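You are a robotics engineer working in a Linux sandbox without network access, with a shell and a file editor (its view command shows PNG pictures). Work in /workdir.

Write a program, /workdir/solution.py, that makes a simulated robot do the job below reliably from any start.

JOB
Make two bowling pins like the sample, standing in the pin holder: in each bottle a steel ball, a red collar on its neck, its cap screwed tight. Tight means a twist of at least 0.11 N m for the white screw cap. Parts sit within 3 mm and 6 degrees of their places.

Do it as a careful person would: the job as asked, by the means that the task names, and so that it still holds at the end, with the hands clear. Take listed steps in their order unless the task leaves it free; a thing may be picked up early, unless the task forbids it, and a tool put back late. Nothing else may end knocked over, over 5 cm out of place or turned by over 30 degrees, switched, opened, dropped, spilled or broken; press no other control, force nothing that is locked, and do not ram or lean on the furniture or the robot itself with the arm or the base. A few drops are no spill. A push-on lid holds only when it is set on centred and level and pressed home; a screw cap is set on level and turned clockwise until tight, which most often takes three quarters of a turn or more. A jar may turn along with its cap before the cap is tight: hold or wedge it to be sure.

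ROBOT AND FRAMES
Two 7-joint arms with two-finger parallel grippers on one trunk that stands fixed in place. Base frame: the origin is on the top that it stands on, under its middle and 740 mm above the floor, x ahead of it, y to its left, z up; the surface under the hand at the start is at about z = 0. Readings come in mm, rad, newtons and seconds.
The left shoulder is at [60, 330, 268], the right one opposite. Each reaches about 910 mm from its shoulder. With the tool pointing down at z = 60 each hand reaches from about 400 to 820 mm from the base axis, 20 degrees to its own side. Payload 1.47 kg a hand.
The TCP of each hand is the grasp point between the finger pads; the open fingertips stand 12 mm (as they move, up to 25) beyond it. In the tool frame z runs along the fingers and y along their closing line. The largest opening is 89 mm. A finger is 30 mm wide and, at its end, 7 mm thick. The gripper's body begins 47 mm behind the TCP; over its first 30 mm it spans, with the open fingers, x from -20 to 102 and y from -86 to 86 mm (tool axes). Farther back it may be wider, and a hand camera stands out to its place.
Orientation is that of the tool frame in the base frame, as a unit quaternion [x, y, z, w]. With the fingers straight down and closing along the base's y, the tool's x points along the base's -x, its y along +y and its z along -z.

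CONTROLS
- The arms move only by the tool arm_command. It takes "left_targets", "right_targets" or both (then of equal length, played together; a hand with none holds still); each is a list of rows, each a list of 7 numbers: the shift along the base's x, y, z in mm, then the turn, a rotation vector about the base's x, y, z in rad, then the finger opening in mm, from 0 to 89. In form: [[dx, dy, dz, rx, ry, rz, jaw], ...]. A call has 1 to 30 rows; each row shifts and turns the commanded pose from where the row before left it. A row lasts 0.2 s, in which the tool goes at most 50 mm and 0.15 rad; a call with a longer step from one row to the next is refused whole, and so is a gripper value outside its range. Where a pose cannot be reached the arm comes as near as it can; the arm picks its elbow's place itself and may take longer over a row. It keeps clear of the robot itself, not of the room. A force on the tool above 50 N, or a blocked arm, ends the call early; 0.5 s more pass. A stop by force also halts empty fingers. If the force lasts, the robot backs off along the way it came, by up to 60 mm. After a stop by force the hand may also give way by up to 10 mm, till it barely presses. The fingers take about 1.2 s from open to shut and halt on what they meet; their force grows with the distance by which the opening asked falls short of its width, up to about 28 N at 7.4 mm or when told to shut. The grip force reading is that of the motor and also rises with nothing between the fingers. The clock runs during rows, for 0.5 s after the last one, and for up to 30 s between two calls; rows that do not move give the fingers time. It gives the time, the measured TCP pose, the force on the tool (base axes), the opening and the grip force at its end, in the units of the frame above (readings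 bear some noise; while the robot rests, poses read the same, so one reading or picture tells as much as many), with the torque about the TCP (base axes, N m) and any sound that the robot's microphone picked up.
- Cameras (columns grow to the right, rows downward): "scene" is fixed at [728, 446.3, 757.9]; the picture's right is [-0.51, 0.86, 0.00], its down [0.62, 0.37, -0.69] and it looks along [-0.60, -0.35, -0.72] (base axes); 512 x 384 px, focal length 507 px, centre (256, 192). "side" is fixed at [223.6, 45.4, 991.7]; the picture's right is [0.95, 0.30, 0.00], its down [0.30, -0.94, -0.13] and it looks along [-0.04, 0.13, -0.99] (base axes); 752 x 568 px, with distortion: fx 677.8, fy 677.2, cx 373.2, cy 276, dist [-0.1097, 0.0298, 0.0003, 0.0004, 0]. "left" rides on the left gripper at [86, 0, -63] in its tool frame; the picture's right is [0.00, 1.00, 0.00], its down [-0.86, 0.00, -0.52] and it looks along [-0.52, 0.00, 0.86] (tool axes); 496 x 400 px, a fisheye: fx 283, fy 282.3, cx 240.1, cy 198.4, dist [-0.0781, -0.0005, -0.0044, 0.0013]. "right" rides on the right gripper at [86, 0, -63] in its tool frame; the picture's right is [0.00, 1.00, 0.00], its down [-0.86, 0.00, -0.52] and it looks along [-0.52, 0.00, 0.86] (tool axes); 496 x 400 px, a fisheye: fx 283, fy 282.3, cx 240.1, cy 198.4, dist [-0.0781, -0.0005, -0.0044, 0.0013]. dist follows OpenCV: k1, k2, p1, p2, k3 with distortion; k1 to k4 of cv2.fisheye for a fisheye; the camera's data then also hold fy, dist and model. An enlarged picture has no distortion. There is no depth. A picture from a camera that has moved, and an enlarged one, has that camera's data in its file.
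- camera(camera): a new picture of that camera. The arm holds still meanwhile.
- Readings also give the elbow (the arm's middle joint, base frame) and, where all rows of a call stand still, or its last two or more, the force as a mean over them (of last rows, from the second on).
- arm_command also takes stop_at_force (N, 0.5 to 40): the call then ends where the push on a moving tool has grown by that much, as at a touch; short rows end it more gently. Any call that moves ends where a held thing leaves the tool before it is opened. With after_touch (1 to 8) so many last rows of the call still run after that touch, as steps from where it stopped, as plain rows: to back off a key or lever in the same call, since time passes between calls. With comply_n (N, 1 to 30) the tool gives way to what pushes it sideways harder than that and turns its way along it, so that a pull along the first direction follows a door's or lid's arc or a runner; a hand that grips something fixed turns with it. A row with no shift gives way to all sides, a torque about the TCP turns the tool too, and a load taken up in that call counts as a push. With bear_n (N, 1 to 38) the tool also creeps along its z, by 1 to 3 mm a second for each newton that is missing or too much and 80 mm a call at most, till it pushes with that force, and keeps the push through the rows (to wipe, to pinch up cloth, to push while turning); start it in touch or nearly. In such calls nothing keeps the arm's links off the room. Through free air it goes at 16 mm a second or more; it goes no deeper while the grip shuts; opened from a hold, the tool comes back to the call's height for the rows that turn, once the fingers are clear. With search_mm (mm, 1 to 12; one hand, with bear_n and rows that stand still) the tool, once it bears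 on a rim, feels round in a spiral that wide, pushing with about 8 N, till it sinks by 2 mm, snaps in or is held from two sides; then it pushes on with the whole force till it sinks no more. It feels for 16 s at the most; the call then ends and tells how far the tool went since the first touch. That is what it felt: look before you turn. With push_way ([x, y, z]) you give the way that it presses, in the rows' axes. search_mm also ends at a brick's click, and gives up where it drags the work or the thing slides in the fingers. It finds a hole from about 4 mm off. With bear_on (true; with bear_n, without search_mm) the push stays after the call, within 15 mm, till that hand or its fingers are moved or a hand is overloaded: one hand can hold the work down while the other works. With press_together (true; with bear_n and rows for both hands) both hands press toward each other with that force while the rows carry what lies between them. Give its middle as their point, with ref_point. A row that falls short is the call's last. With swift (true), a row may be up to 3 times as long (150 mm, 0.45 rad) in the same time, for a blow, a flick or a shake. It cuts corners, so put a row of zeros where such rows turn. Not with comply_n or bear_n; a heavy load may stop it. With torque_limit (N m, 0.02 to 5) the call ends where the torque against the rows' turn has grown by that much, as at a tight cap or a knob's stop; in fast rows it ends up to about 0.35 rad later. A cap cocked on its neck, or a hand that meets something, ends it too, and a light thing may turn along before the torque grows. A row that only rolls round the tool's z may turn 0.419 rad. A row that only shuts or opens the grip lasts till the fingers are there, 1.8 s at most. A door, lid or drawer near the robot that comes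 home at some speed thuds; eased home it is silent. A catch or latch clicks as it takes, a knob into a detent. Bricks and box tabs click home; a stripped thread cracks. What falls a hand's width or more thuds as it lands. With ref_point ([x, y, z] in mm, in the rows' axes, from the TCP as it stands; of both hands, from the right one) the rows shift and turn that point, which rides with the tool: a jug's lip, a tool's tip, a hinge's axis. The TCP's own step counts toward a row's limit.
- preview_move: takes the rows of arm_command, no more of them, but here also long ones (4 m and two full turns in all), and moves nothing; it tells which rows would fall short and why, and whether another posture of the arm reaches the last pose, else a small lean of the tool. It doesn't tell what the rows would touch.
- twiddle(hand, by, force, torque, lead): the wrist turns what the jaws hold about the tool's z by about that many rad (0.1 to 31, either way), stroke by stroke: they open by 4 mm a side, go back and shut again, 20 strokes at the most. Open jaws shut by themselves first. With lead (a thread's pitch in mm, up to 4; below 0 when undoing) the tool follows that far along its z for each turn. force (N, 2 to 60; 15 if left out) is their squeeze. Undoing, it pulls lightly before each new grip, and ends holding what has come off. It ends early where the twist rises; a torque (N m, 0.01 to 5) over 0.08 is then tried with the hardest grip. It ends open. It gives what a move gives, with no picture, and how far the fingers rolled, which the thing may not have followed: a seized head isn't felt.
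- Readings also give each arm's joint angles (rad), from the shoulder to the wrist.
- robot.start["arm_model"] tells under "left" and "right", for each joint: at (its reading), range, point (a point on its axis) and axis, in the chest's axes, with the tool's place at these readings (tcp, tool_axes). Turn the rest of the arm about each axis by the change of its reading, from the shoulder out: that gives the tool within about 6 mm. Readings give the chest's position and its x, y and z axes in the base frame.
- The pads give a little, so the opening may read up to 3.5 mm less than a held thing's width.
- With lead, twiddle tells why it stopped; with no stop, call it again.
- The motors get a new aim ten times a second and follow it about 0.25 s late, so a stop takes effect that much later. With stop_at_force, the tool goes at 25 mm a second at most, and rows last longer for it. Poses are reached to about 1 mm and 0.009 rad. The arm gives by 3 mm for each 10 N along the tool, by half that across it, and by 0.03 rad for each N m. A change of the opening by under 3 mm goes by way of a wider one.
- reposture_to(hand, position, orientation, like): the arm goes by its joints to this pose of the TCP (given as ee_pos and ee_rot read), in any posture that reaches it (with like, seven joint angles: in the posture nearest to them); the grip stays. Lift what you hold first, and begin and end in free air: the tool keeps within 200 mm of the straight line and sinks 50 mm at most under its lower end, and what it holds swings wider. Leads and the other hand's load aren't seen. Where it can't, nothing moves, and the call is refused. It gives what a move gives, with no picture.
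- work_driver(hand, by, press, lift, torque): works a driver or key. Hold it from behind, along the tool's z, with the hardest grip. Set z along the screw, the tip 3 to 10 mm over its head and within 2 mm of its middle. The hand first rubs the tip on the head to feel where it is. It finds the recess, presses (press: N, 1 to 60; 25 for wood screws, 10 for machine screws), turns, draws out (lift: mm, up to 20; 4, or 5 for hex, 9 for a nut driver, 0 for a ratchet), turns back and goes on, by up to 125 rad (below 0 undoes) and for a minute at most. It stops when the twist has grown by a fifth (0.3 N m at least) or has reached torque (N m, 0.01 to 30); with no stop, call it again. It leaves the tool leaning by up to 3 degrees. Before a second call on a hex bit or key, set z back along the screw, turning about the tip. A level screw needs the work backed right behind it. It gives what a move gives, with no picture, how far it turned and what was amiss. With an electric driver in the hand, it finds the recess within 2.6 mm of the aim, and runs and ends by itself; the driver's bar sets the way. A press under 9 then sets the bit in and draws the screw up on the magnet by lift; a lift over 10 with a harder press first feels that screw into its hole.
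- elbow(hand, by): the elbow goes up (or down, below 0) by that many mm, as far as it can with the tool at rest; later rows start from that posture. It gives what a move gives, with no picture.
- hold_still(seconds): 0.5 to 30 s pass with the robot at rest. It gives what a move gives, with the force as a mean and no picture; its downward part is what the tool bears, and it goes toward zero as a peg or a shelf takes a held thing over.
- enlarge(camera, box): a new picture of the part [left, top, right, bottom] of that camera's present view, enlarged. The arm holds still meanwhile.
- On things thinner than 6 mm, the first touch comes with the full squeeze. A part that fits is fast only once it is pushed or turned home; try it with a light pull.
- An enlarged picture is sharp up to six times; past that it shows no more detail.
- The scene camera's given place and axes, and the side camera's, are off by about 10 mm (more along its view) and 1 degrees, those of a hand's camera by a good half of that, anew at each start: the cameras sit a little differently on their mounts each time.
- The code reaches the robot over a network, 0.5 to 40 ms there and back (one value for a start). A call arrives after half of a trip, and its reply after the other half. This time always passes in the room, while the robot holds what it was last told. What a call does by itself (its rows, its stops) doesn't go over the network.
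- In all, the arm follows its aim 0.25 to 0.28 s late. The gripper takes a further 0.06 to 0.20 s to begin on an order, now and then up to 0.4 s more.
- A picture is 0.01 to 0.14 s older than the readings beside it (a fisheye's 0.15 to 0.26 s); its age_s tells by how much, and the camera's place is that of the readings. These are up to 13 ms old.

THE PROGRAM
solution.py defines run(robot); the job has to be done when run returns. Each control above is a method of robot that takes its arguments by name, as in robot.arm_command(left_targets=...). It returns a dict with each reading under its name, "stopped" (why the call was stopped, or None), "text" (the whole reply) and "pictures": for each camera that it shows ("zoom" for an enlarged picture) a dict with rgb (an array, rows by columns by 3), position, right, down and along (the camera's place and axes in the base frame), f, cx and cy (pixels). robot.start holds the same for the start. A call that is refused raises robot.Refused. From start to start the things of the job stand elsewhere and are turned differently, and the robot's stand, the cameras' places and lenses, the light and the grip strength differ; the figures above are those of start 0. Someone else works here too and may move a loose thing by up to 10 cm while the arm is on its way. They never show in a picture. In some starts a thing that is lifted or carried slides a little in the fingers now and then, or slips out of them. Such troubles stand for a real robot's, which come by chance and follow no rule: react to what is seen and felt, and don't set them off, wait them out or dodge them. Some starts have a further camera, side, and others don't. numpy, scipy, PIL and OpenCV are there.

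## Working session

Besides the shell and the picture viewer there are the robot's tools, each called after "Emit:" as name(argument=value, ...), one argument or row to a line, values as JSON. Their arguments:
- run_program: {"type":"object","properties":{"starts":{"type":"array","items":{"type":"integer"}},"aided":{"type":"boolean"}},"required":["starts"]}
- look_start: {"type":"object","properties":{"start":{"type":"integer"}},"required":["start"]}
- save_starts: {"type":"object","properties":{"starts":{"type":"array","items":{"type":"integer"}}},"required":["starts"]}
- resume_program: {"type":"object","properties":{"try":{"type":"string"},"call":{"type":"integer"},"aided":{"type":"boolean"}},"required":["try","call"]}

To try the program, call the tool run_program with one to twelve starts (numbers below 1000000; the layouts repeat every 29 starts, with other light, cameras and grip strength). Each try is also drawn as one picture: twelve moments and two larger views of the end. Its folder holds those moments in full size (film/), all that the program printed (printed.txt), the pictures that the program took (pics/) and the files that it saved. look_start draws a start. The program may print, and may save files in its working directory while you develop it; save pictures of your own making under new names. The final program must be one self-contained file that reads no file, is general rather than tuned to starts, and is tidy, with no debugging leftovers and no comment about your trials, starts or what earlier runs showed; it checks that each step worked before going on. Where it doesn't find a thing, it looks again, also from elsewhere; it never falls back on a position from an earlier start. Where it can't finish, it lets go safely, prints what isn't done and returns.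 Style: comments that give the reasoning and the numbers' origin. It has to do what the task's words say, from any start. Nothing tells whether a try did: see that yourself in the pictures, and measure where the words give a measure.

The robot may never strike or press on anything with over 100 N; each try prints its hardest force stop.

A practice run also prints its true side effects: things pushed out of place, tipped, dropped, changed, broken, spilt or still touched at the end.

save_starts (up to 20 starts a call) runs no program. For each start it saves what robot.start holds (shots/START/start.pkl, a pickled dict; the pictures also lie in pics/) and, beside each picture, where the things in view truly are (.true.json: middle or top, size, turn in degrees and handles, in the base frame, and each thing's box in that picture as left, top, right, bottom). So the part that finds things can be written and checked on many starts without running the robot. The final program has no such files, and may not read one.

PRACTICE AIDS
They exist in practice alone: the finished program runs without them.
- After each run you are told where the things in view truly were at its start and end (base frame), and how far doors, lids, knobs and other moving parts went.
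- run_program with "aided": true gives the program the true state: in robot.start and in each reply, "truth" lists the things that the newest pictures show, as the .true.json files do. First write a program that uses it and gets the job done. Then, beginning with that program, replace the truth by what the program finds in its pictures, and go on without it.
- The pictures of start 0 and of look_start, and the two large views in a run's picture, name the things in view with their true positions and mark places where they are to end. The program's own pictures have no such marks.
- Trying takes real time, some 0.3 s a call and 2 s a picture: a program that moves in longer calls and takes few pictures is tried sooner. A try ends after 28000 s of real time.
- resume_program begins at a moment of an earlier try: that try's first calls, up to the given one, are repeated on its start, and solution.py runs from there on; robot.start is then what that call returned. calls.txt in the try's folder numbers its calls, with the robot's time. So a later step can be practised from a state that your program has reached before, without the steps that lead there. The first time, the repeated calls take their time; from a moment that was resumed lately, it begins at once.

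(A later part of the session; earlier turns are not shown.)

```bash
cd /workdir && cat src/a_head.py src/b_arm.py
```

```text
"""Make two bowling pins: bottle into the holder, ball in, collar on, cap screwed tight.

The hand cameras survey the table and are calibrated from those same pictures. Each part
is measured again from close by just before it is taken, and once more in the fingers.
The holder does not grip a bottle, so one hand holds it while the other tightens the cap.
Lengths are in mm, angles in rad, and all places are in the base frame.
"""
import heapq
import time
from dataclasses import dataclass

import cv2
import numpy as np
from scipy import ndimage
from scipy.linalg import block_diag
from scipy.spatial.distance import cdist
from scipy.spatial.transform import Rotation

HANDS = ('left', 'right')
OTHER = {'left': 'right', 'right': 'left'}
UP = np.array([0.0, 0.0, 1.0])


class Setback(Exception):
    """A step did not work; the job looks at the table again and tries anew."""


def unit(v):
    return v / (np.linalg.norm(v, axis=-1, keepdims=True) + 1e-12)


def flat_gap(a, b):
    """Horizontal distance between two places."""
    return float(np.hypot(a[0] - b[0], a[1] - b[1]))


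def rot_z(a):
    c, s, o = np.cos(a), np.sin(a), np.zeros(np.shape(a))
    return np.stack([c, -s, o, s, c, o, o, o, o + 1], -1).reshape(np.shape(a) + (3, 3))


def rot_y(a):
    c, s, o = np.cos(a), np.sin(a), np.zeros(np.shape(a))
    return np.stack([c, o, s, o, o + 1, o, -s, o, c], -1).reshape(np.shape(a) + (3, 3))


def tool_down(yaw, lean=0.0):
    """Tool axes with a level closing line. The camera faces along yaw; a positive lean
    swings the fingers from straight down toward that direction."""
    return rot_z(yaw) @ rot_y(np.pi - lean)


# ---------------------------------------------------------------- kinematics

# Link vectors and joint ranges as robot.start["arm_model"] gives them, reduced to the
# pose with all joints at zero. The left arm is the mirror image of the right one.
SHOULDER = {'left': np.array([60.0, 330, 268]), 'right': np.array([60.0, -330, 268])}
JOINT_SIGN = {'left': np.array([-1.0, 1, -1, 1, -1, 1, -1]), 'right': np.ones(7)}
UPPER_ARM = np.array([52.5, 0, 293])
FOREARM = np.array([-77.5, 0, 342.5])
WRIST_TO_TCP = np.array([-76, 0, 246.8])
HALF_TURN = np.diag([-1.0, -1, 1])
JOINT_LOW = np.array([-3.054, -2.024, -3.054, -0.052, -3.054, -1.658, -3.054])
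JOINT_HIGH = np.array([3.054, 2.059, 3.054, 3.159, 3.054, 3.106, 3.054])


def link_frames(hand, q):
    """Axes and origins of the seven links for one posture or many; the last is the tool."""
    t = np.asarray(q) * JOINT_SIGN[hand]
    axes = [rot_z(t[..., 0])]
    for j in range(1, 7):
        axes.append(axes[-1] @ (rot_y if j % 2 else rot_z)(t[..., j]))
    axes[6] = axes[6] @ HALF_TURN
    shoulder = SHOULDER[hand] + 0 * t[..., :3]
    elbow = shoulder + axes[2] @ UPPER_ARM
    wrist = elbow + axes[3] @ FOREARM
    return axes, [shoulder] * 3 + [elbow, wrist, wrist, wrist + axes[5] @ WRIST_TO_TCP]


def tool_pose(hand, q):
    axes, origins = link_frames(hand, q)
    return origins[6], axes[6]


def postures(hand, pos, axes, samples=240):
    """All postures that reach a tool pose: joint 7 is sampled, the rest follow in closed form.
    They keep clear of the joints' ends and of the straight elbow, so that rows can go on."""
    t7 = np.tile(np.linspace(JOINT_LOW[6], JOINT_HIGH[6], samples), 2)
    branch = np.repeat([1, -1], samples)
    r6 = axes @ HALF_TURN @ rot_z(-t7)
    wrist = pos - SHOULDER[hand] - r6 @ WRIST_TO_TCP
    a, b = np.linalg.norm(UPPER_ARM), np.linalg.norm(FOREARM)
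    cos4 = ((wrist ** 2).sum(1) - a * a - b * b) / (2 * a * b)
    t4 = (np.arctan2(UPPER_ARM[0], UPPER_ARM[2]) - np.arctan2(FOREARM[0], FOREARM[2])
          + np.arccos(np.clip(cos4, -1, 1)))
    in4 = rot_y(-t4) @ UPPER_ARM + FOREARM
    in6 = np.einsum('nji,nj->ni', r6, wrist)
    sin5 = -in6[:, 1] / (in4[:, 0] + 1e-9)
    valid = (cos4 > -1) & (cos4 < 0.94) & (abs(sin5) < 1)
    sin5 = np.clip(sin5, -1, 1)
    t5 = np.arctan2(sin5, branch * np.sqrt(1 - sin5 ** 2))
    t6 = np.arctan2(in4[:, 0] * np.cos(t5), in4[:, 2]) - np.arctan2(in6[:, 0], in6[:, 2])
    r3 = r6 @ rot_y(-t6) @ rot_z(-t5) @ rot_y(-t4)
    found = []
    for s in (1, -1):
        q = JOINT_SIGN[hand] * np.stack([
            np.arctan2(s * r3[:, 1, 2], s * r3[:, 0, 2]), s * np.arccos(np.clip(r3[:, 2, 2], -1, 1)),
            np.arctan2(s * r3[:, 2, 1], -s * r3[:, 2, 0]), t4, t5,
            (t6 + np.pi) % (2 * np.pi) - np.pi, t7], 1)
        found.append(q[valid & ((q > JOINT_LOW + 0.12) & (q < JOINT_HIGH - 0.12)).all(1)])
    return np.vstack(found)


def nearest_posture(hand, pos, axes, like):
    """The posture that short rows from `like` lead to, or None where they would fall short."""
    q = np.array(like, float)
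    for _ in range(25):
        frames, origins = link_frames(hand, q)
        error = np.r_[(pos - origins[6]) / 300, Rotation.from_matrix(axes @ frames[6].T).as_rotvec()]
        if np.linalg.norm(error) < 3e-4:
            return q if (q > JOINT_LOW + 0.05).all() and (q < JOINT_HIGH - 0.05).all() else None
        hinge = np.array([frames[j][:, 1 if j % 2 else 2] for j in range(7)]) * JOINT_SIGN[hand][:, None]
        jacobian = np.c_[np.cross(hinge, origins[6] - np.array(origins)) / 300, hinge].T
        step = jacobian.T @ np.linalg.solve(jacobian @ jacobian.T + 1e-3 * np.eye(6), error)
        q += step * min(1.0, 0.25 / abs(step).max())
    return None


def plain_posture(hand, bearing, reach, height, roll=0.0):
    """The posture with the whole arm in one upright plane and the fingers straight down."""
    wrist = np.array([reach + WRIST_TO_TCP[0], height + WRIST_TO_TCP[2] - SHOULDER[hand][2]])
    a, b, c = np.linalg.norm(UPPER_ARM), np.linalg.norm(FOREARM), np.linalg.norm(wrist)
    upper, fore = np.arctan2(UPPER_ARM[0], UPPER_ARM[2]), np.arctan2(FOREARM[0], FOREARM[2])
    t2 = np.arctan2(*wrist) - np.arccos((a * a + c * c - b * b) / (2 * a * c)) - upper
    t4 = upper - fore + np.arccos((c * c - a * a - b * b) / (2 * a * b))
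    return np.array([bearing * JOINT_SIGN[hand][0], t2, 0, t4, 0, np.pi - t2 - t4, roll])


# ---------------------------------------------------------------- shapes and clearance

def chain(*knots):
    """Spheres (x, y, z, radius) strung closely along a polyline."""
    knots = np.array(knots, float)
    spheres = [knots[:1]]
    for a, b in zip(knots, knots[1:]):
        count = int(np.ceil(np.linalg.norm((b - a)[:3]) / min(a[3], b[3])))
        spheres.append(np.linspace(a, b, count + 1)[1:])
    return np.vstack(spheres)


# The left arm's links, each in its own frame, traced from pictures of the robot.
LINKS = [
    np.vstack([chain((0, 0, -268, 64), (0, 0, -215, 50), (0, 0, -110, 50), (0, 20, 0, 48), (0, -70, 0, 48))]),
    chain((0, -70, 40, 47), (0, -70, 110, 46), (0, 0, 110, 46)),
    chain((0, 0, 160, 44), (0, 0, 260, 42), (52, 70, 293, 46)),
    chain((0, 70, 0, 44), (-77, 70, 70, 42), (-77, -10, 75, 42), (-77, 0, 170, 42)),
    chain((0, 0, -150, 42), (0, 60, -100, 35), (0, 85, -50, 32), (0, 80, 0, 36)),
    chain((0, 60, 0, 38), (0, -15, 0, 40), (-76, 0, 0, 42), (-76, 0, 60, 40))]
LINK_OF = np.concatenate([np.full(len(link), j) for j, link in enumerate(LINKS)])
# The camera post between the arms and its plate, which the robot does not avoid by itself.
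POST = np.vstack([chain((-5, 0, 0, 16), (-145, 0, 800, 16)), [(-8, 0, 65, 36)]]
                 + [chain((-110, y, 78, 15), (56, y, 105, 13)) for y in (-15, 15)])
# The robot halts any hand that comes into this zone round its left column (mapped with preview_move).
KEEP_OUT = np.array([(67, 333, z, 77.0) for z in range(62, 240, 25)])
# Gripper body, rear box, flange, camera and its boom, in the tool frame.
GRIPPER_BODY = np.array(
    [(4, y, -70, 25) for y in (-30, -10, 10, 30)] + [(0, y, z, 36) for y in (-18, 18) for z in (-105, -135)]
    + [(-42, 0, -98, 22), (0, 0, -175, 50), (90, 0, -80, 22), (72, 0, -98, 15), (52, 0, -113, 15)], float)
FINGER_HALF_WIDTH = 15.0


def fingertip(opening):
    """How far the tips stand beyond the TCP: they swing on 55 mm links, 12 open and 25 at most."""
    return float(np.sqrt(55 ** 2 - (opening / 2 - 9) ** 2) - 30)


def gripper_spheres(opening):
    tip, half = fingertip(opening), opening / 2
    knuckle = np.interp(opening, [0, 16, 37, 55, 89], [55, 61, 69, 76, 87]) - 9
    knuckle_z = np.interp(opening, [0, 16, 37, 55, 89], [-41, -43, -48, -55, -70])
    finger = np.array(
        [(x, half + 3.5, tip - d, 3.5) for x in (-11.5, -4, 4, 11.5) for d in (3.5, 9.5)]
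        + [(x, half + 6.5, tip - d, 6.5) for x in (-9, 0, 9) for d in (18, 27, 36)]
        + [(0, half + 9, tip - 46, 11), (0, half + 17, tip - 60, 11), (0, knuckle, knuckle_z, 10),
           (0, (knuckle + 40) / 2, (knuckle_z - 95) / 2, 13)])
    return np.vstack([finger, finger * [1, -1, 1, 1], GRIPPER_BODY])


def arm_spheres(hand, q):
    """Centres (postures x spheres x 3) and radii of the links' spheres."""
    axes, origins = link_frames(hand, np.atleast_2d(q))
    mirror = [1, 1 if hand == 'left' else -1, 1]
    centres = [(link[:, :3] * mirror) @ axes[j].transpose(0, 2, 1) + origins[j][:, None]
               for j, link in enumerate(LINKS)]
    return np.concatenate(centres, 1), np.concatenate([link[:, 3] for link in LINKS])


def block(centre, top, radius=0.0, half=(0.0, 0.0), yaw=0.0):
    """An upright obstacle: a rectangle grown by a radius, from the table up to its top."""
    return [centre[0], centre[1], np.cos(yaw), np.sin(yaw), half[0], half[1], radius, top]


FAR = 100.0  # obstacles farther than this from all the spheres' centres matter to no plan


def block_distance(points, b):
    """Distance from each point (n x 3) to the nearest block."""
    b = b[near_box(points, np.c_[b[:, :2], np.minimum(b[:, 7], points[:, 2].min())],
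                   np.hypot(b[:, 4], b[:, 5]) + b[:, 6])].astype(np.float32)
    x, y, z = points.T[..., None]
    dx, dy = x - b[:, 0], y - b[:, 1]
    u, v = abs(dx * b[:, 2] + dy * b[:, 3]) - b[:, 4], abs(dy * b[:, 2] - dx * b[:, 3]) - b[:, 5]
    side = np.hypot(np.maximum(u, 0), np.maximum(v, 0)) + np.minimum(np.maximum(u, v), 0) - b[:, 6]
    above = z - b[:, 7]
    distance = np.hypot(np.maximum(side, 0), np.maximum(above, 0)) + np.minimum(np.maximum(side, above), 0)
    return distance.min(1, initial=np.inf)


def sphere_distance(points, spheres):
    spheres = spheres[near_box(points, spheres[:, :3], spheres[:, 3])]
    return (cdist(spheres[:, :3], points) - spheres[:, 3:]).min(0, initial=np.inf)


def near_box(points, centres, radii):
    return np.linalg.norm(centres - np.clip(centres, points.min(0), points.max(0)), axis=1) < radii + FAR


class Space:
    """What one arm has to keep clear of: the things on the table, the walls, the post,
    the other arm and its own base. `tool` holds the spheres of its gripper and load."""

    def __init__(self, hand, tool, blocks, spheres, walls):
        self.hand, self.tool, self.walls = hand, tool, walls
        table_top, post_foot = block((0, 0), 0, half=(3000, 3000)), block((0, 0), 55, 50)
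        self.blocks = np.array([table_top, post_foot] + list(blocks))
        self.spheres = np.vstack([POST, spheres])

    def distance(self, points, wider=0.0):
        (back, left), flat = self.walls, points.reshape(-1, 3).astype(np.float32)
        return np.minimum.reduce([block_distance(flat, self.blocks + wider * np.eye(8)[6]),
                                  sphere_distance(flat, self.spheres) - wider,
                                  flat[:, 0] - back, left - flat[:, 1]]).reshape(points.shape[:-1])

    def tool_gaps(self, pos, axes, wider=0.0):
        """The least room round the tool at one pose or many, were all things `wider`."""
        centres = self.tool[:, :3] @ np.swapaxes(axes, -1, -2) + np.asarray(pos)[..., None, :]
        barred = sphere_distance(centres.reshape(-1, 3), KEEP_OUT).reshape(centres.shape[:-1]) < 1.4 * wider + self.tool[:, 3] / 4
        return np.where(barred, -1.0, self.distance(centres, wider) - self.tool[:, 3]).min(-1)

    def gaps(self, q):
        """For each posture: the least room round the links, round the tool, and within the arm."""
        q = np.atleast_2d(q)
        centres, radii = arm_spheres(self.hand, q)
        moving = LINK_OF > 0
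        links = (self.distance(centres[:, moving]) - radii[moving]).min(1)
        pos, axes = tool_pose(self.hand, q)
        tool = self.tool[:, :3] @ axes.transpose(0, 2, 1) + pos[:, None]

        def between(a, ra, b, rb):
            square = (a * a).sum(2)[:, :, None] + (b * b).sum(2)[:, None] - 2 * a @ b.transpose(0, 2, 1)
            return (np.sqrt(abs(square)) - ra[:, None] - rb).min((1, 2))
        base, wrist, upper = LINK_OF <= 2, LINK_OF >= 4, LINK_OF <= 3
        own = np.minimum(between(centres[:, wrist], radii[wrist], centres[:, base], radii[base]),
                         between(tool, self.tool[:, 3], centres[:, upper], radii[upper]))
        return np.stack([links, self.tool_gaps(pos, axes), own], 1)


# Room kept by links, tool and within the arm while it travels by its joints. It covers the
# traced shapes' errors and that the joints do not move quite in step.
TRAVEL_ROOM = np.array([22.0, 18.0, 30.0])
ROW_ROOM = np.array([10.0, 0.0, 20.0])  # the same for short, straight moves
JOINT_LEVER = np.array([550, 550, 350, 500, 300, 280, 110])  # mm swept per rad, at most


def leg_is_free(space, a, b, room):
    steps = int(np.linalg.norm((b - a) * JOINT_LEVER) / 18) + 2
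    q = np.linspace(a, b, steps)
    return all((space.gaps(part) >= room).all() for part in (q[2::4], np.delete(q, np.s_[2::4], 0)) if len(part))


def plan_route(space, start, goal, refused):
    """Postures to pass on the way to the goal: the shortest way through a set of tidy postures,
    with each leg checked only once the search comes to use it. `refused` lists legs to avoid."""
    hand = space.hand
    nodes = [start, goal]
    for end in (start, goal):
        pos, axes = tool_pose(hand, end)
        outward = unit((pos - SHOULDER[hand]) * [1, 1, 0])
        for shift in (70 * UP, 170 * UP, 90 * outward, 110 * (UP + outward), 120 * UP - 90 * outward):
            nodes.append(nearest_posture(hand, pos + shift, axes, end))
    for bearing in np.radians(np.arange(-60, 91, 25)) * (1 if hand == 'left' else -1) + (0 if hand == 'left' else 0.4):
        for reach, height in ((300, 230), (430, 230), (330, 380), (520, 300)):
            nodes += [plain_posture(hand, bearing, reach, height, roll) for roll in {start[6], goal[6]}]
    nodes = np.array([q for q in nodes if q is not None])
    gaps = space.gaps(nodes)
    usable = (gaps >= TRAVEL_ROOM).all(1)
    usable[:2] = True
    nodes, gaps = nodes[usable], gaps[usable]
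    # A leg that begins or ends in a tight spot only must not get tighter.
    room = np.minimum(TRAVEL_ROOM, gaps - 1.5)
    length = cdist(nodes * JOINT_LEVER, nodes * JOINT_LEVER) + 250
    for leg in refused:
        length[np.ix_(*(abs(nodes - end)[:, :6].max(1) < 0.3 for end in leg))] += 5000
    queue, came_from = [(0.0, 0.0, 0, 0)], {}
    for _ in range(400):
        while queue and queue[0][2] in came_from:
            heapq.heappop(queue)
        if not queue:
            break
        _, cost, node, parent = heapq.heappop(queue)
        if node and not leg_is_free(space, nodes[parent], nodes[node], np.minimum(room[parent], room[node])):
            continue
        came_from[node] = parent
        if node == 1:
            route = []
            while node:
                route.insert(0, nodes[node])
                node = came_from[node]
            return route
        for nxt in range(len(nodes)):
            if nxt not in came_from:
                so_far = cost + length[node, nxt]
                heapq.heappush(queue, (so_far + (nxt != 1) * length[nxt, 1], so_far, nxt, node))
    return None


def awkwardness(q):
    """Cost of a posture: twisted upper arm or forearm, a reversed shoulder, joints near their ends."""
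    near_end = np.maximum(0, 0.5 - np.minimum(q - JOINT_LOW, JOINT_HIGH - q)).sum(-1)
    return 0.8 * abs(q[..., 2]) + 0.6 * abs(q[..., 4]) + 2 * np.maximum(0, abs(q[..., 0]) - 1.9) + 2 * near_end


def best_posture(space, poses, like=None):
    """The best posture at the first of `poses`, where the arm arrives by its joints and from
    where rows reach the others. Gives its cost and the postures at all the poses, or None."""
    hand = space.hand
    q = postures(hand, *poses[0]) if space.tool_gaps(*poses[0]) >= TRAVEL_ROOM[1] else []
    if not len(q):
        return None
    cost = awkwardness(q) + (0 if like is None else 0.12 * abs(q - like).sum(1))
    order = np.argsort(cost)
    order = np.r_[order[:12:3], order[12::max(1, len(order) // 24)]]
    q, cost = q[order], cost[order]
    gaps = space.gaps(q)
    cost = cost + np.maximum(0, 50 - gaps[:, 0]) / 25 + np.maximum(0, 35 - gaps[:, 2]) / 25
    fits = (gaps >= TRAVEL_ROOM).all(1)
    for i in np.argsort(np.where(fits, cost, np.inf))[:min(4, fits.sum())]:
        found = [q[i]]
        for pose in poses[1:]:
            found.append(nearest_posture(hand, *pose, found[-1]))
            if found[-1] is None or (space.gaps(found[-1]) < ROW_ROOM).any():
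                break
        else:
            return float(cost[i]), found
    return None
```

```bash
cd /workdir && cat src/e_rig.py src/f_plan.py
```

```text
# ---------------------------------------------------------------- the robot

OPEN = 89.0
# The first six joints of an idle arm: out of the other's way and clear of the walls. The left
# foot stands right by the work, so that shoulder's bulge is turned away from it.
PARKED = {'left': [-2.7, 0.05, 2.0, 1.9, 0, 1.25], 'right': [-0.15, -0.4, 0, 2.14, 0, 1.4]}


class Rig:
    """The two arms and their cameras."""

    def __init__(self, robot, table):
        self.robot, self.table, self.last = robot, table, robot.start
        self.jaw = {hand: min(OPEN, self.width(hand)) for hand in HANDS}
        self.held = dict.fromkeys(HANDS)  # the part in each hand, with its pose in the tool frame
        self.lens = {hand: Lens() for hand in HANDS}
        self.refused = {hand: [] for hand in HANDS}  # legs that the robot would not make

    def call(self, name, **arguments):
        reply = getattr(self.robot, name)(**arguments)
        if 'left_ee_pos' in reply:
            self.last = reply
        for hand, part in self.held.items():
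            if part and self.width(hand) < 2 * RADIUS[part.kind] - 7:
                self.held[hand] = None
                raise Setback(f'the {part.kind} slipped out of the {hand} hand')
        return reply

    def pose(self, hand):
        return np.array(self.last[hand + '_ee_pos']), Rotation.from_quat(self.last[hand + '_ee_rot']).as_matrix()

    def load(self, hand):
        """The held part, in the base frame."""
        (pos, axes), held = self.pose(hand), self.held[hand]
        return Part(held.kind, pos + axes @ held.pos, axes @ held.axes)

    def joints(self, hand):
        return np.array(self.last[hand + '_joint angles'])

    def width(self, hand):
        return self.last[hand + '_gripper_width']

    def spheres(self, hand, q=None, opening=None, pad=16):
        """The whole arm with its gripper, as it stands or in a given posture. The links
        are padded by the margin at which the robot itself halts the other arm."""
        centres, radii = arm_spheres(hand, self.joints(hand) if q is None else q)
        pos, axes = self.pose(hand) if q is None else tool_pose(hand, q)
        tool = gripper_spheres(self.width(hand) if opening is None else opening)
        return np.vstack([np.c_[centres[0], radii + pad], np.c_[tool[:, :3] @ axes.T + pos, tool[:, 3]]])

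    def space(self, hand, opening, held=None, without=(), other=None):
        """The room round an arm; unless its spheres are given, the other arm is parked."""
        tool = gripper_spheres(opening)
        if held:
            tool = np.vstack([tool, np.c_[held.world(SPHERES[held.kind][:, :3]), SPHERES[held.kind][:, 3]]])
        if other is None:
            other = self.spheres(OTHER[hand], self.parked(OTHER[hand]))
        return Space(hand, tool, self.table.blocks(without), np.vstack([other, self.table.domes]), self.table.walls())

    def hop(self, hand, goal, halvings=1):
        """One checked leg. The robot refuses wide swings, so those are tried in halves."""
        start, (pos, axes) = self.joints(hand), tool_pose(hand, goal)
        try:
            reply = self.call('reposture_to', hand=hand, position=pos.tolist(), like=goal.tolist(),
                              orientation=Rotation.from_matrix(axes).as_quat().tolist())
        except self.robot.Refused:
            self.refused[hand].append((start, goal))
            return halvings and self.hop(hand, (start + goal) / 2, halvings - 1) and self.hop(hand, goal, halvings - 1)
        if reply['stopped']:
            raise Setback(f'the {hand} arm was stopped on its way: {reply["stopped"]}')
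        return True

    def travel(self, hand, goal):
        """Go to a posture by the joints, along a checked route."""
        for _ in range(5):
            space = self.space(hand, self.width(hand), self.held[hand], other=self.spheres(OTHER[hand]))
            route = plan_route(space, self.joints(hand), goal, self.refused[hand])
            if route is None:
                break
            if all(self.hop(hand, q) for q in route):
                return
        raise Setback(f'no free way for the {hand} arm')

    def parked(self, hand):
        return np.r_[PARKED[hand], np.clip(self.joints(hand)[6], -2.6, 2.6)]

    def park(self, hand):
        if abs(self.parked(hand) - self.joints(hand)).max() > 0.15:
            self.travel(hand, self.parked(hand))

    def rows(self, hand, steps, **options):
        """Play steps (shift and turn) with the opening as it was last asked."""
        rows = [[*map(float, step), float(self.jaw[hand])] for step in steps]
        return self.call('arm_command', **{hand + '_targets': rows}, **options)

    def grip(self, hand, opening):
        self.jaw[hand] = opening
        self.rows(hand, np.zeros((1, 6)))

    def line(self, hand, pos, axes, step):
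        start, start_axes = self.pose(hand)
        turn = np.zeros(3) if axes is None else Rotation.from_matrix(axes @ start_axes.T).as_rotvec()
        count = int(min(28, max(np.linalg.norm(pos - start) / step, np.linalg.norm(turn) / 0.12) + 1))
        return [np.r_[pos - start, turn] / count] * count + [np.zeros(6)]

    def move(self, hand, pos, axes=None, step=30.0):
        """A straight move through free air. A wide turn may end some millimetres off, and is then made good."""
        for _ in range(2):
            stopped = self.rows(hand, self.line(hand, pos, axes, step))['stopped']
            if stopped:
                raise Setback(f'the {hand} hand was stopped: {stopped}')
            if np.linalg.norm(self.pose(hand)[0] - pos) < 6:
                return
        raise Setback(f'the {hand} hand cannot reach that far')

    def reaches(self, hand, pos):
        """Whether the robot itself would let the tool go straight to that place."""
        rows = [[*map(float, pos - self.pose(hand)[0]), 0, 0, 0, self.jaw[hand]]]
        return f'{hand} hand would fall short' not in self.call('preview_move', **{hand + '_targets': rows})

    def feel(self, hand, pos, axes, force):
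        """A slow straight move that ends at a touch; tells whether it got there."""
        self.rows(hand, self.line(hand, pos, axes, 4.5), stop_at_force=force)
        return np.linalg.norm(self.pose(hand)[0] - pos) < 4

    def align(self, hand, pos, within):
        """Moves end up to two millimetres off. The readings are exact, but the joints
        go in steps of nearly a millimetre, so there is no gain in trying for long."""
        for _ in range(5):
            error = pos - self.pose(hand)[0]
            if np.linalg.norm(error * [1, 1, 0.4]) < within:
                return
            self.rows(hand, [np.r_[0.7 * error, 0, 0, 0], np.zeros(6)])

    def press(self, hand, force, down_to):
        """Creep straight down till the tool is at that height or bears on something."""
        for _ in range(8):
            before = self.pose(hand)[0][2]
            self.rows(hand, np.zeros((8, 6)), bear_n=force, push_way=[0, 0, -1])
            if not down_to < self.pose(hand)[0][2] < before - 1:
                return

    def open_bearing(self, hand, opening, force):
        rows = [[0] * 6 + [float(jaw)] for jaw in [self.jaw[hand]] * 3 + [opening] * 6]
        self.jaw[hand] = opening
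        self.call('arm_command', **{hand + '_targets': rows}, bear_n=force, push_way=[0, 0, -1])

    def view(self, hand, picture):
        robot = np.vstack([POST] + [self.spheres(h, pad=0) for h in HANDS])
        return View(picture, self.lens[hand], robot, self.pose(hand)[1])

    def look(self, hand, at=None):
        """A picture from a hand at rest; with `at`, enlarged to just hold those points."""
        time.sleep(0.3)  # a picture is up to 0.26 s old
        if at is None:
            return self.view(hand, self.call('camera', camera=hand)['pictures'][hand])
        (pos, axes), wide = self.pose(hand), self.robot.start['pictures'][hand]
        start_axes = Rotation.from_quat(self.robot.start[hand + '_ee_rot']).as_matrix()
        pixels = View(wide, self.lens[hand], None, start_axes).project(
            (at - pos) @ axes @ start_axes.T + self.robot.start[hand + '_ee_pos'])
        size = np.array(np.shape(wide['rgb'])[1::-1])
        half = min(np.ptp(pixels, axis=0).max() / 2 + 14, size.min() / 2)
        middle = np.clip((pixels.min(0) + pixels.max(0)) / 2, half, size - half)
        box = [int(v) for v in np.r_[middle - half, middle + half]]
        return self.view(hand, self.call('enlarge', camera=hand, box=box)['pictures']['zoom'])


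# ---------------------------------------------------------------- grips

APPROACH = 85.0  # how far back along the fingers a part is looked at before it is taken
LIFT = 14.0  # how far it is raised straight up before the hand draws back again
TIP_CLEARANCE = {'cap': 4.0, 'collar': 2.0, 'ball': 1.0}  # above the part's underside
RELEASE = 14.0  # how much wider than a part the fingers open to let go
BOTTLE_GRIP = 6.0  # above its middle: still on the straight wall, and well over the holder


@dataclass
class Grip:
    """A way to hold a part: the tool's pose in the part's frame, and the opening to come in with."""
    pos: np.ndarray
    axes: np.ndarray
    lean: float
    opening: float
    cost: float

    def on(self, part):
        return part.world(self.pos), part.axes @ self.axes

    def holding(self, kind):
        return Part(kind, -self.pos @ self.axes, self.axes.T)


def grip_point(kind, lean, lift=0.0):
    """Where the part's middle lies in the tool frame. Low parts are taken with the fingertips
    just off the table, or `lift` higher; the more the tool leans, the nearer to their low corner."""
    up, sine, side = tool_down(0, lean)[2], abs(np.sin(lean)), np.sign(lean)
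    if kind == 'bottle':
        return np.array([0, 0, 12.0]) - BOTTLE_GRIP * up
    tip, height = fingertip(2 * RADIUS[kind]), HALF_HEIGHT[kind] - TIP_CLEARANCE[kind] - lift
    if kind == 'ball':  # it shoots out unless its middle is well on the pads: equally far from both edges
        inset = height / (np.cos(lean) + sine)
        return np.array([side * (FINGER_HALF_WIDTH - inset), 0, tip - inset])
    inset = min(FINGER_HALF_WIDTH, 2.5 / max(sine, 1e-3))
    return np.array([side * (FINGER_HALF_WIDTH - inset), 0, tip]) + (height - inset * sine) * up


def grips(rig, hand, part):
    """For each turn and lean of the tool the best way to set the fingers round a part, cheapest first."""
    width, ways = 2 * RADIUS[part.kind], []
    lifts = {'bottle': {0: 0}, 'ball': {0: 0, 1.5: 1.5, 3: 5, 4: 8}}.get(part.kind, {0: 0, 2: 1, 4: 2})  # with their costs
    asides = {'bottle': [0], 'ball': [0, -5, 5, -9, 9]}.get(part.kind, [0, -6, 6])
    for lean in np.radians([0, -15, -30, -45, 15, 30] + ([-60, -75, -90] if part.tilt > 0.8 else [])):
        for yaw in np.radians(np.arange(0, 360, 18)):
            axes = tool_down(yaw, lean)
            world = part.axes @ axes
            # A leaning tool has less of the pads on the part, and sees less if its camera dips.
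            cost = 2.5 * abs(world[2, 1]) + (1 + world[2, 2]) * 4 + abs(lean) * (2 if lean > 0 else 0.8)
            if world[2, 2] < -0.68 and abs(world[2, 1]) < 0.4:
                ways += [(len(ways), axes, aside * rot_z(yaw)[:, 0] - axes @ grip_point(part.kind, lean, lift), lean,
                          cost + lifts[lift] + abs(aside) / 8) for lift in lifts for aside in ([0] if lean else asides)]
    family, axes, pos, lean, cost = map(np.array, zip(*ways))
    poses = part.world(pos), part.axes @ axes
    # Shutting fingers may nudge a loose neighbour aside, but must not scrape on anything fixed.
    shuts = rig.space(hand, width, without=rig.table.loose).tool_gaps(*poses) > 0.3
    found = {}
    for opening, extra in ((width + 20, 0.0), (width + 10, 0.7)):
        space = rig.space(hand, opening, without=[part])
        clear = sum(space.tool_gaps(*poses, wider) > 0.3 for wider in (0, 2, 5, 9))
        for i in np.flatnonzero(shuts & (clear > 0)):
            grip = Grip(pos[i], axes[i], lean[i], opening, cost[i] + extra + (3.0, 1.4, 0.5, 0.0)[clear[i] - 1])
            found[family[i]] = min(found.get(family[i], grip), grip, key=lambda g: g.cost)
    return sorted(found.values(), key=lambda g: g.cost)


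def plan_taking(rig, part, onward, failed):
    """The cheapest hand, grip and posture to take a part with. `onward(hand, held)` plans
    how to set it down again from that grip, and gives the cost first, or None. Grips like
    the `failed` ones (each a tool pose) cost more."""
    options = [(hand, grip) for hand in HANDS if flat_gap(part.pos, SHOULDER[hand]) < 830 for grip in grips(rig, hand, part)]
    for _, grip in options:
        pos, axes = grip.on(part)
        grip.cost += 3 * sum(flat_gap(pos, old[0]) < 30 and abs(axes - old[1]).max() < 0.5 for old in failed)
    best, later, feasible = (np.inf, None), {}, 0
    for hand, grip in sorted(options, key=lambda option: option[1].cost):
        if grip.cost + 1.0 > best[0] or feasible > 24:
            break
        pos, axes = grip.on(part)
        if later.get((hand, grip.lean), 0) is None:
            continue
        way = [pos - APPROACH * axes[:, 2], pos - APPROACH / 2 * axes[:, 2], pos, pos + LIFT * UP]
        found = best_posture(rig.space(hand, grip.opening, without=[part]), [(at, axes) for at in way], rig.joints(hand))
        if found:
            if (hand, grip.lean) not in later:
                later[hand, grip.lean] = onward(hand, grip.holding(part.kind))
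            if later[hand, grip.lean] is not None:
                feasible += 1
                best = min(best, (grip.cost + found[0] + later[hand, grip.lean][0], (hand, grip, found[1][0])),
                           key=lambda plan: plan[0])
    return best[1]


def upright(held, yaw):
    """Tool axes that stand a held part upright, with the camera facing along yaw."""
    return tool_down(yaw, np.arctan2(-held.axis[0], -held.axis[2]))


def tipped(axes):
    """Tool axes at which a collar or cap is hooked over the neck: tipped toward the plumb line, or past it."""
    return axes @ rot_y(-0.33 if axes[2, 0] > 0.1 else 0.33)


def withdrawn(pos, axes):
    """Where the hand goes after letting go: back along its fingers, and a little up."""
    return pos - 60 * axes[:, 2] + 25 * UP


def plan_setting(rig, hand, held, seat, hover, without, hooked=False):
    """The cost, and the best posture from which to lower a held part by `hover` onto `seat`."""
    space, found = rig.space(hand, 2 * RADIUS[held.kind] + RELEASE, without=without), []
    for yaw in np.radians(np.arange(0, 360, 30)):
        axes = upright(held, yaw)
        pos = seat - axes @ held.pos
        way = [(pos + hover * UP, axes), (pos, axes), (withdrawn(pos, axes), axes)]
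        if hooked:  # from straight above, the camera would see nothing of the neck under the part
            ahead, sight = rot_z(yaw)[:, 0], axes @ (held.pos - CAMERA_AT)
            way[0] = way[0][0] + max(0, 34 - 40 * (sight @ ahead) / -sight[2]) * ahead, axes
            way.insert(1, (seat + (MEETS[held.kind] - HOME[held.kind]) * UP - tipped(axes) @ held.pos, tipped(axes)))
        if held.kind != 'bottle' or space.tool_gaps(pos, axes) > 6:  # it may have slid in the fingers
            found.append(best_posture(space, way, rig.joints(hand)))
    return min(((cost, q[0]) for cost, q in filter(None, found)), key=lambda pair: pair[0], default=None)


def plan_looking(rig, point, lean, camera_height):
    """The hand and posture that best look at a point: straight down on it, or without a lean aslant."""
    found = []
    for hand in HANDS:
        space = rig.space(hand, rig.width(hand))
        for yaw in np.radians(np.arange(0, 360, 30)):
            axes = tool_down(yaw, lean)
            pos = np.r_[point[:2], camera_height] - axes @ (CAMERA_AT * [bool(lean), 1, 1])
            best = best_posture(space, [(pos, axes)], rig.joints(hand))
            found += [(best[0] + flat_gap(rig.pose(hand)[0], point) / 200, hand, best[1][0])] if best else []
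    if not found:
        raise Setback('no hand can look at the pin')
    return min(found, key=lambda way: way[0])[1:]


HOLD_OPENING, CAP_OPENING = 62.0, 43.0


def plan_holding(space, place):
    """Ways to take a standing bottle from the side, below its shoulder: cost, the postures
    on the way in, and the tool's pose. Cheapest first."""
    holds = []
    for yaw in np.radians(np.arange(0, 360, 15)):
        for lean, height in ((-1.35, 57), (-1.35, 66), (-1.15, 64)):
            axes = tool_down(yaw, lean)
            pos = np.r_[place[:2], height] - 13 * axes[:, 2]
            found = space.tool_gaps(pos, axes) > 8 and best_posture(
                space, [(withdrawn(pos, axes), axes), (pos - 50 * axes[:, 2], axes), (pos, axes)])
            if found:
                holds.append((*found, (pos, axes)))
                break
    return sorted(holds, key=lambda hold: hold[0])


def cap_grip(cap, yaw, lean):
    axes = tool_down(yaw, lean)
    return cap - axes @ grip_point('cap', lean), axes


def sweep(hand, cap, yaw, lean, posture):
    """The yaws, to both sides of the given one, at which the arm reaches a cap, and its postures."""
    found = {yaw: posture}
    for step in (0.2, -0.2):
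        at, q = yaw, posture
        while abs(at - yaw) < 3 and (q := nearest_posture(hand, *cap_grip(cap, at + step, lean), q)) is not None:
            at += step
            if q[3] > 0.75 and abs(q[6]) < 2.85:  # short of the straight elbow and the roll's ends
                found[at] = q
    return np.array(sorted(found)), np.array([found[at] for at in sorted(found)])


@dataclass
class Screwing:
    """One hand turns a cap from above, between two yaws, while the other holds the bottle."""
    hand: str
    above: np.ndarray
    lean: float
    yaws: tuple
    beside: np.ndarray
    hold: tuple


def plan_screwing(rig, pin):
    """The postures that give the longest strokes. At the end of its reach the tool has to lean."""
    cap = pin.part('cap').pos
    for lean in (0.0, -0.25, -0.45, 0.25):
        plans = []
        for hand in HANDS:
            other, space, tops = OTHER[hand], rig.space(hand, CAP_OPENING, without=[pin]), []
            for yaw in np.radians(np.arange(0, 360, 30)):
                pos, axes = cap_grip(cap, yaw, lean)
                top = best_posture(space, [(pos - 65 * axes[:, 2], axes), (pos, axes)])
                tops += [(*top, yaw)] if top else []
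            for top_cost, top, yaw in sorted(tops, key=lambda top: top[0])[:2]:
                yaws, turning = sweep(hand, cap, yaw, lean, top[1])
                links = np.vstack([rig.spheres(hand, rig.parked(hand))] + [rig.spheres(hand, q)[:len(LINK_OF)] for q in top])
                for hold_cost, hold, pose in plan_holding(rig.space(other, HOLD_OPENING, None, [pin], links), cap)[:8]:
                    space = rig.space(hand, CAP_OPENING, None, [pin], rig.spheres(other, hold[2], 2 * RADIUS['bottle']))
                    runs, count = ndimage.label((space.gaps(turning) >= ROW_ROOM + [0, 6, 5]).all(1))
                    run = np.flatnonzero(runs == 1 + np.argmax(np.bincount(runs)[1:])) if count else []
                    if len(run) > 4:
                        run = run[max(0, len(run) // 2 - 7):][:15]  # 2.8 rad at most, which one call can turn
                        pos, axes = cap_grip(cap, yaws[run[[0, -1]]].mean(), lean)
                        above = nearest_posture(hand, pos - 65 * axes[:, 2], axes, turning[run[len(run) // 2]])
                        if above is not None:
                            plans.append((top_cost + hold_cost + 60 / len(run),
                                          Screwing(hand, above, lean, (yaws[run[0]], yaws[run[-1]]), hold[0], pose)))
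        if plans:
            return min(plans, key=lambda plan: plan[0])[1]
    return None
```

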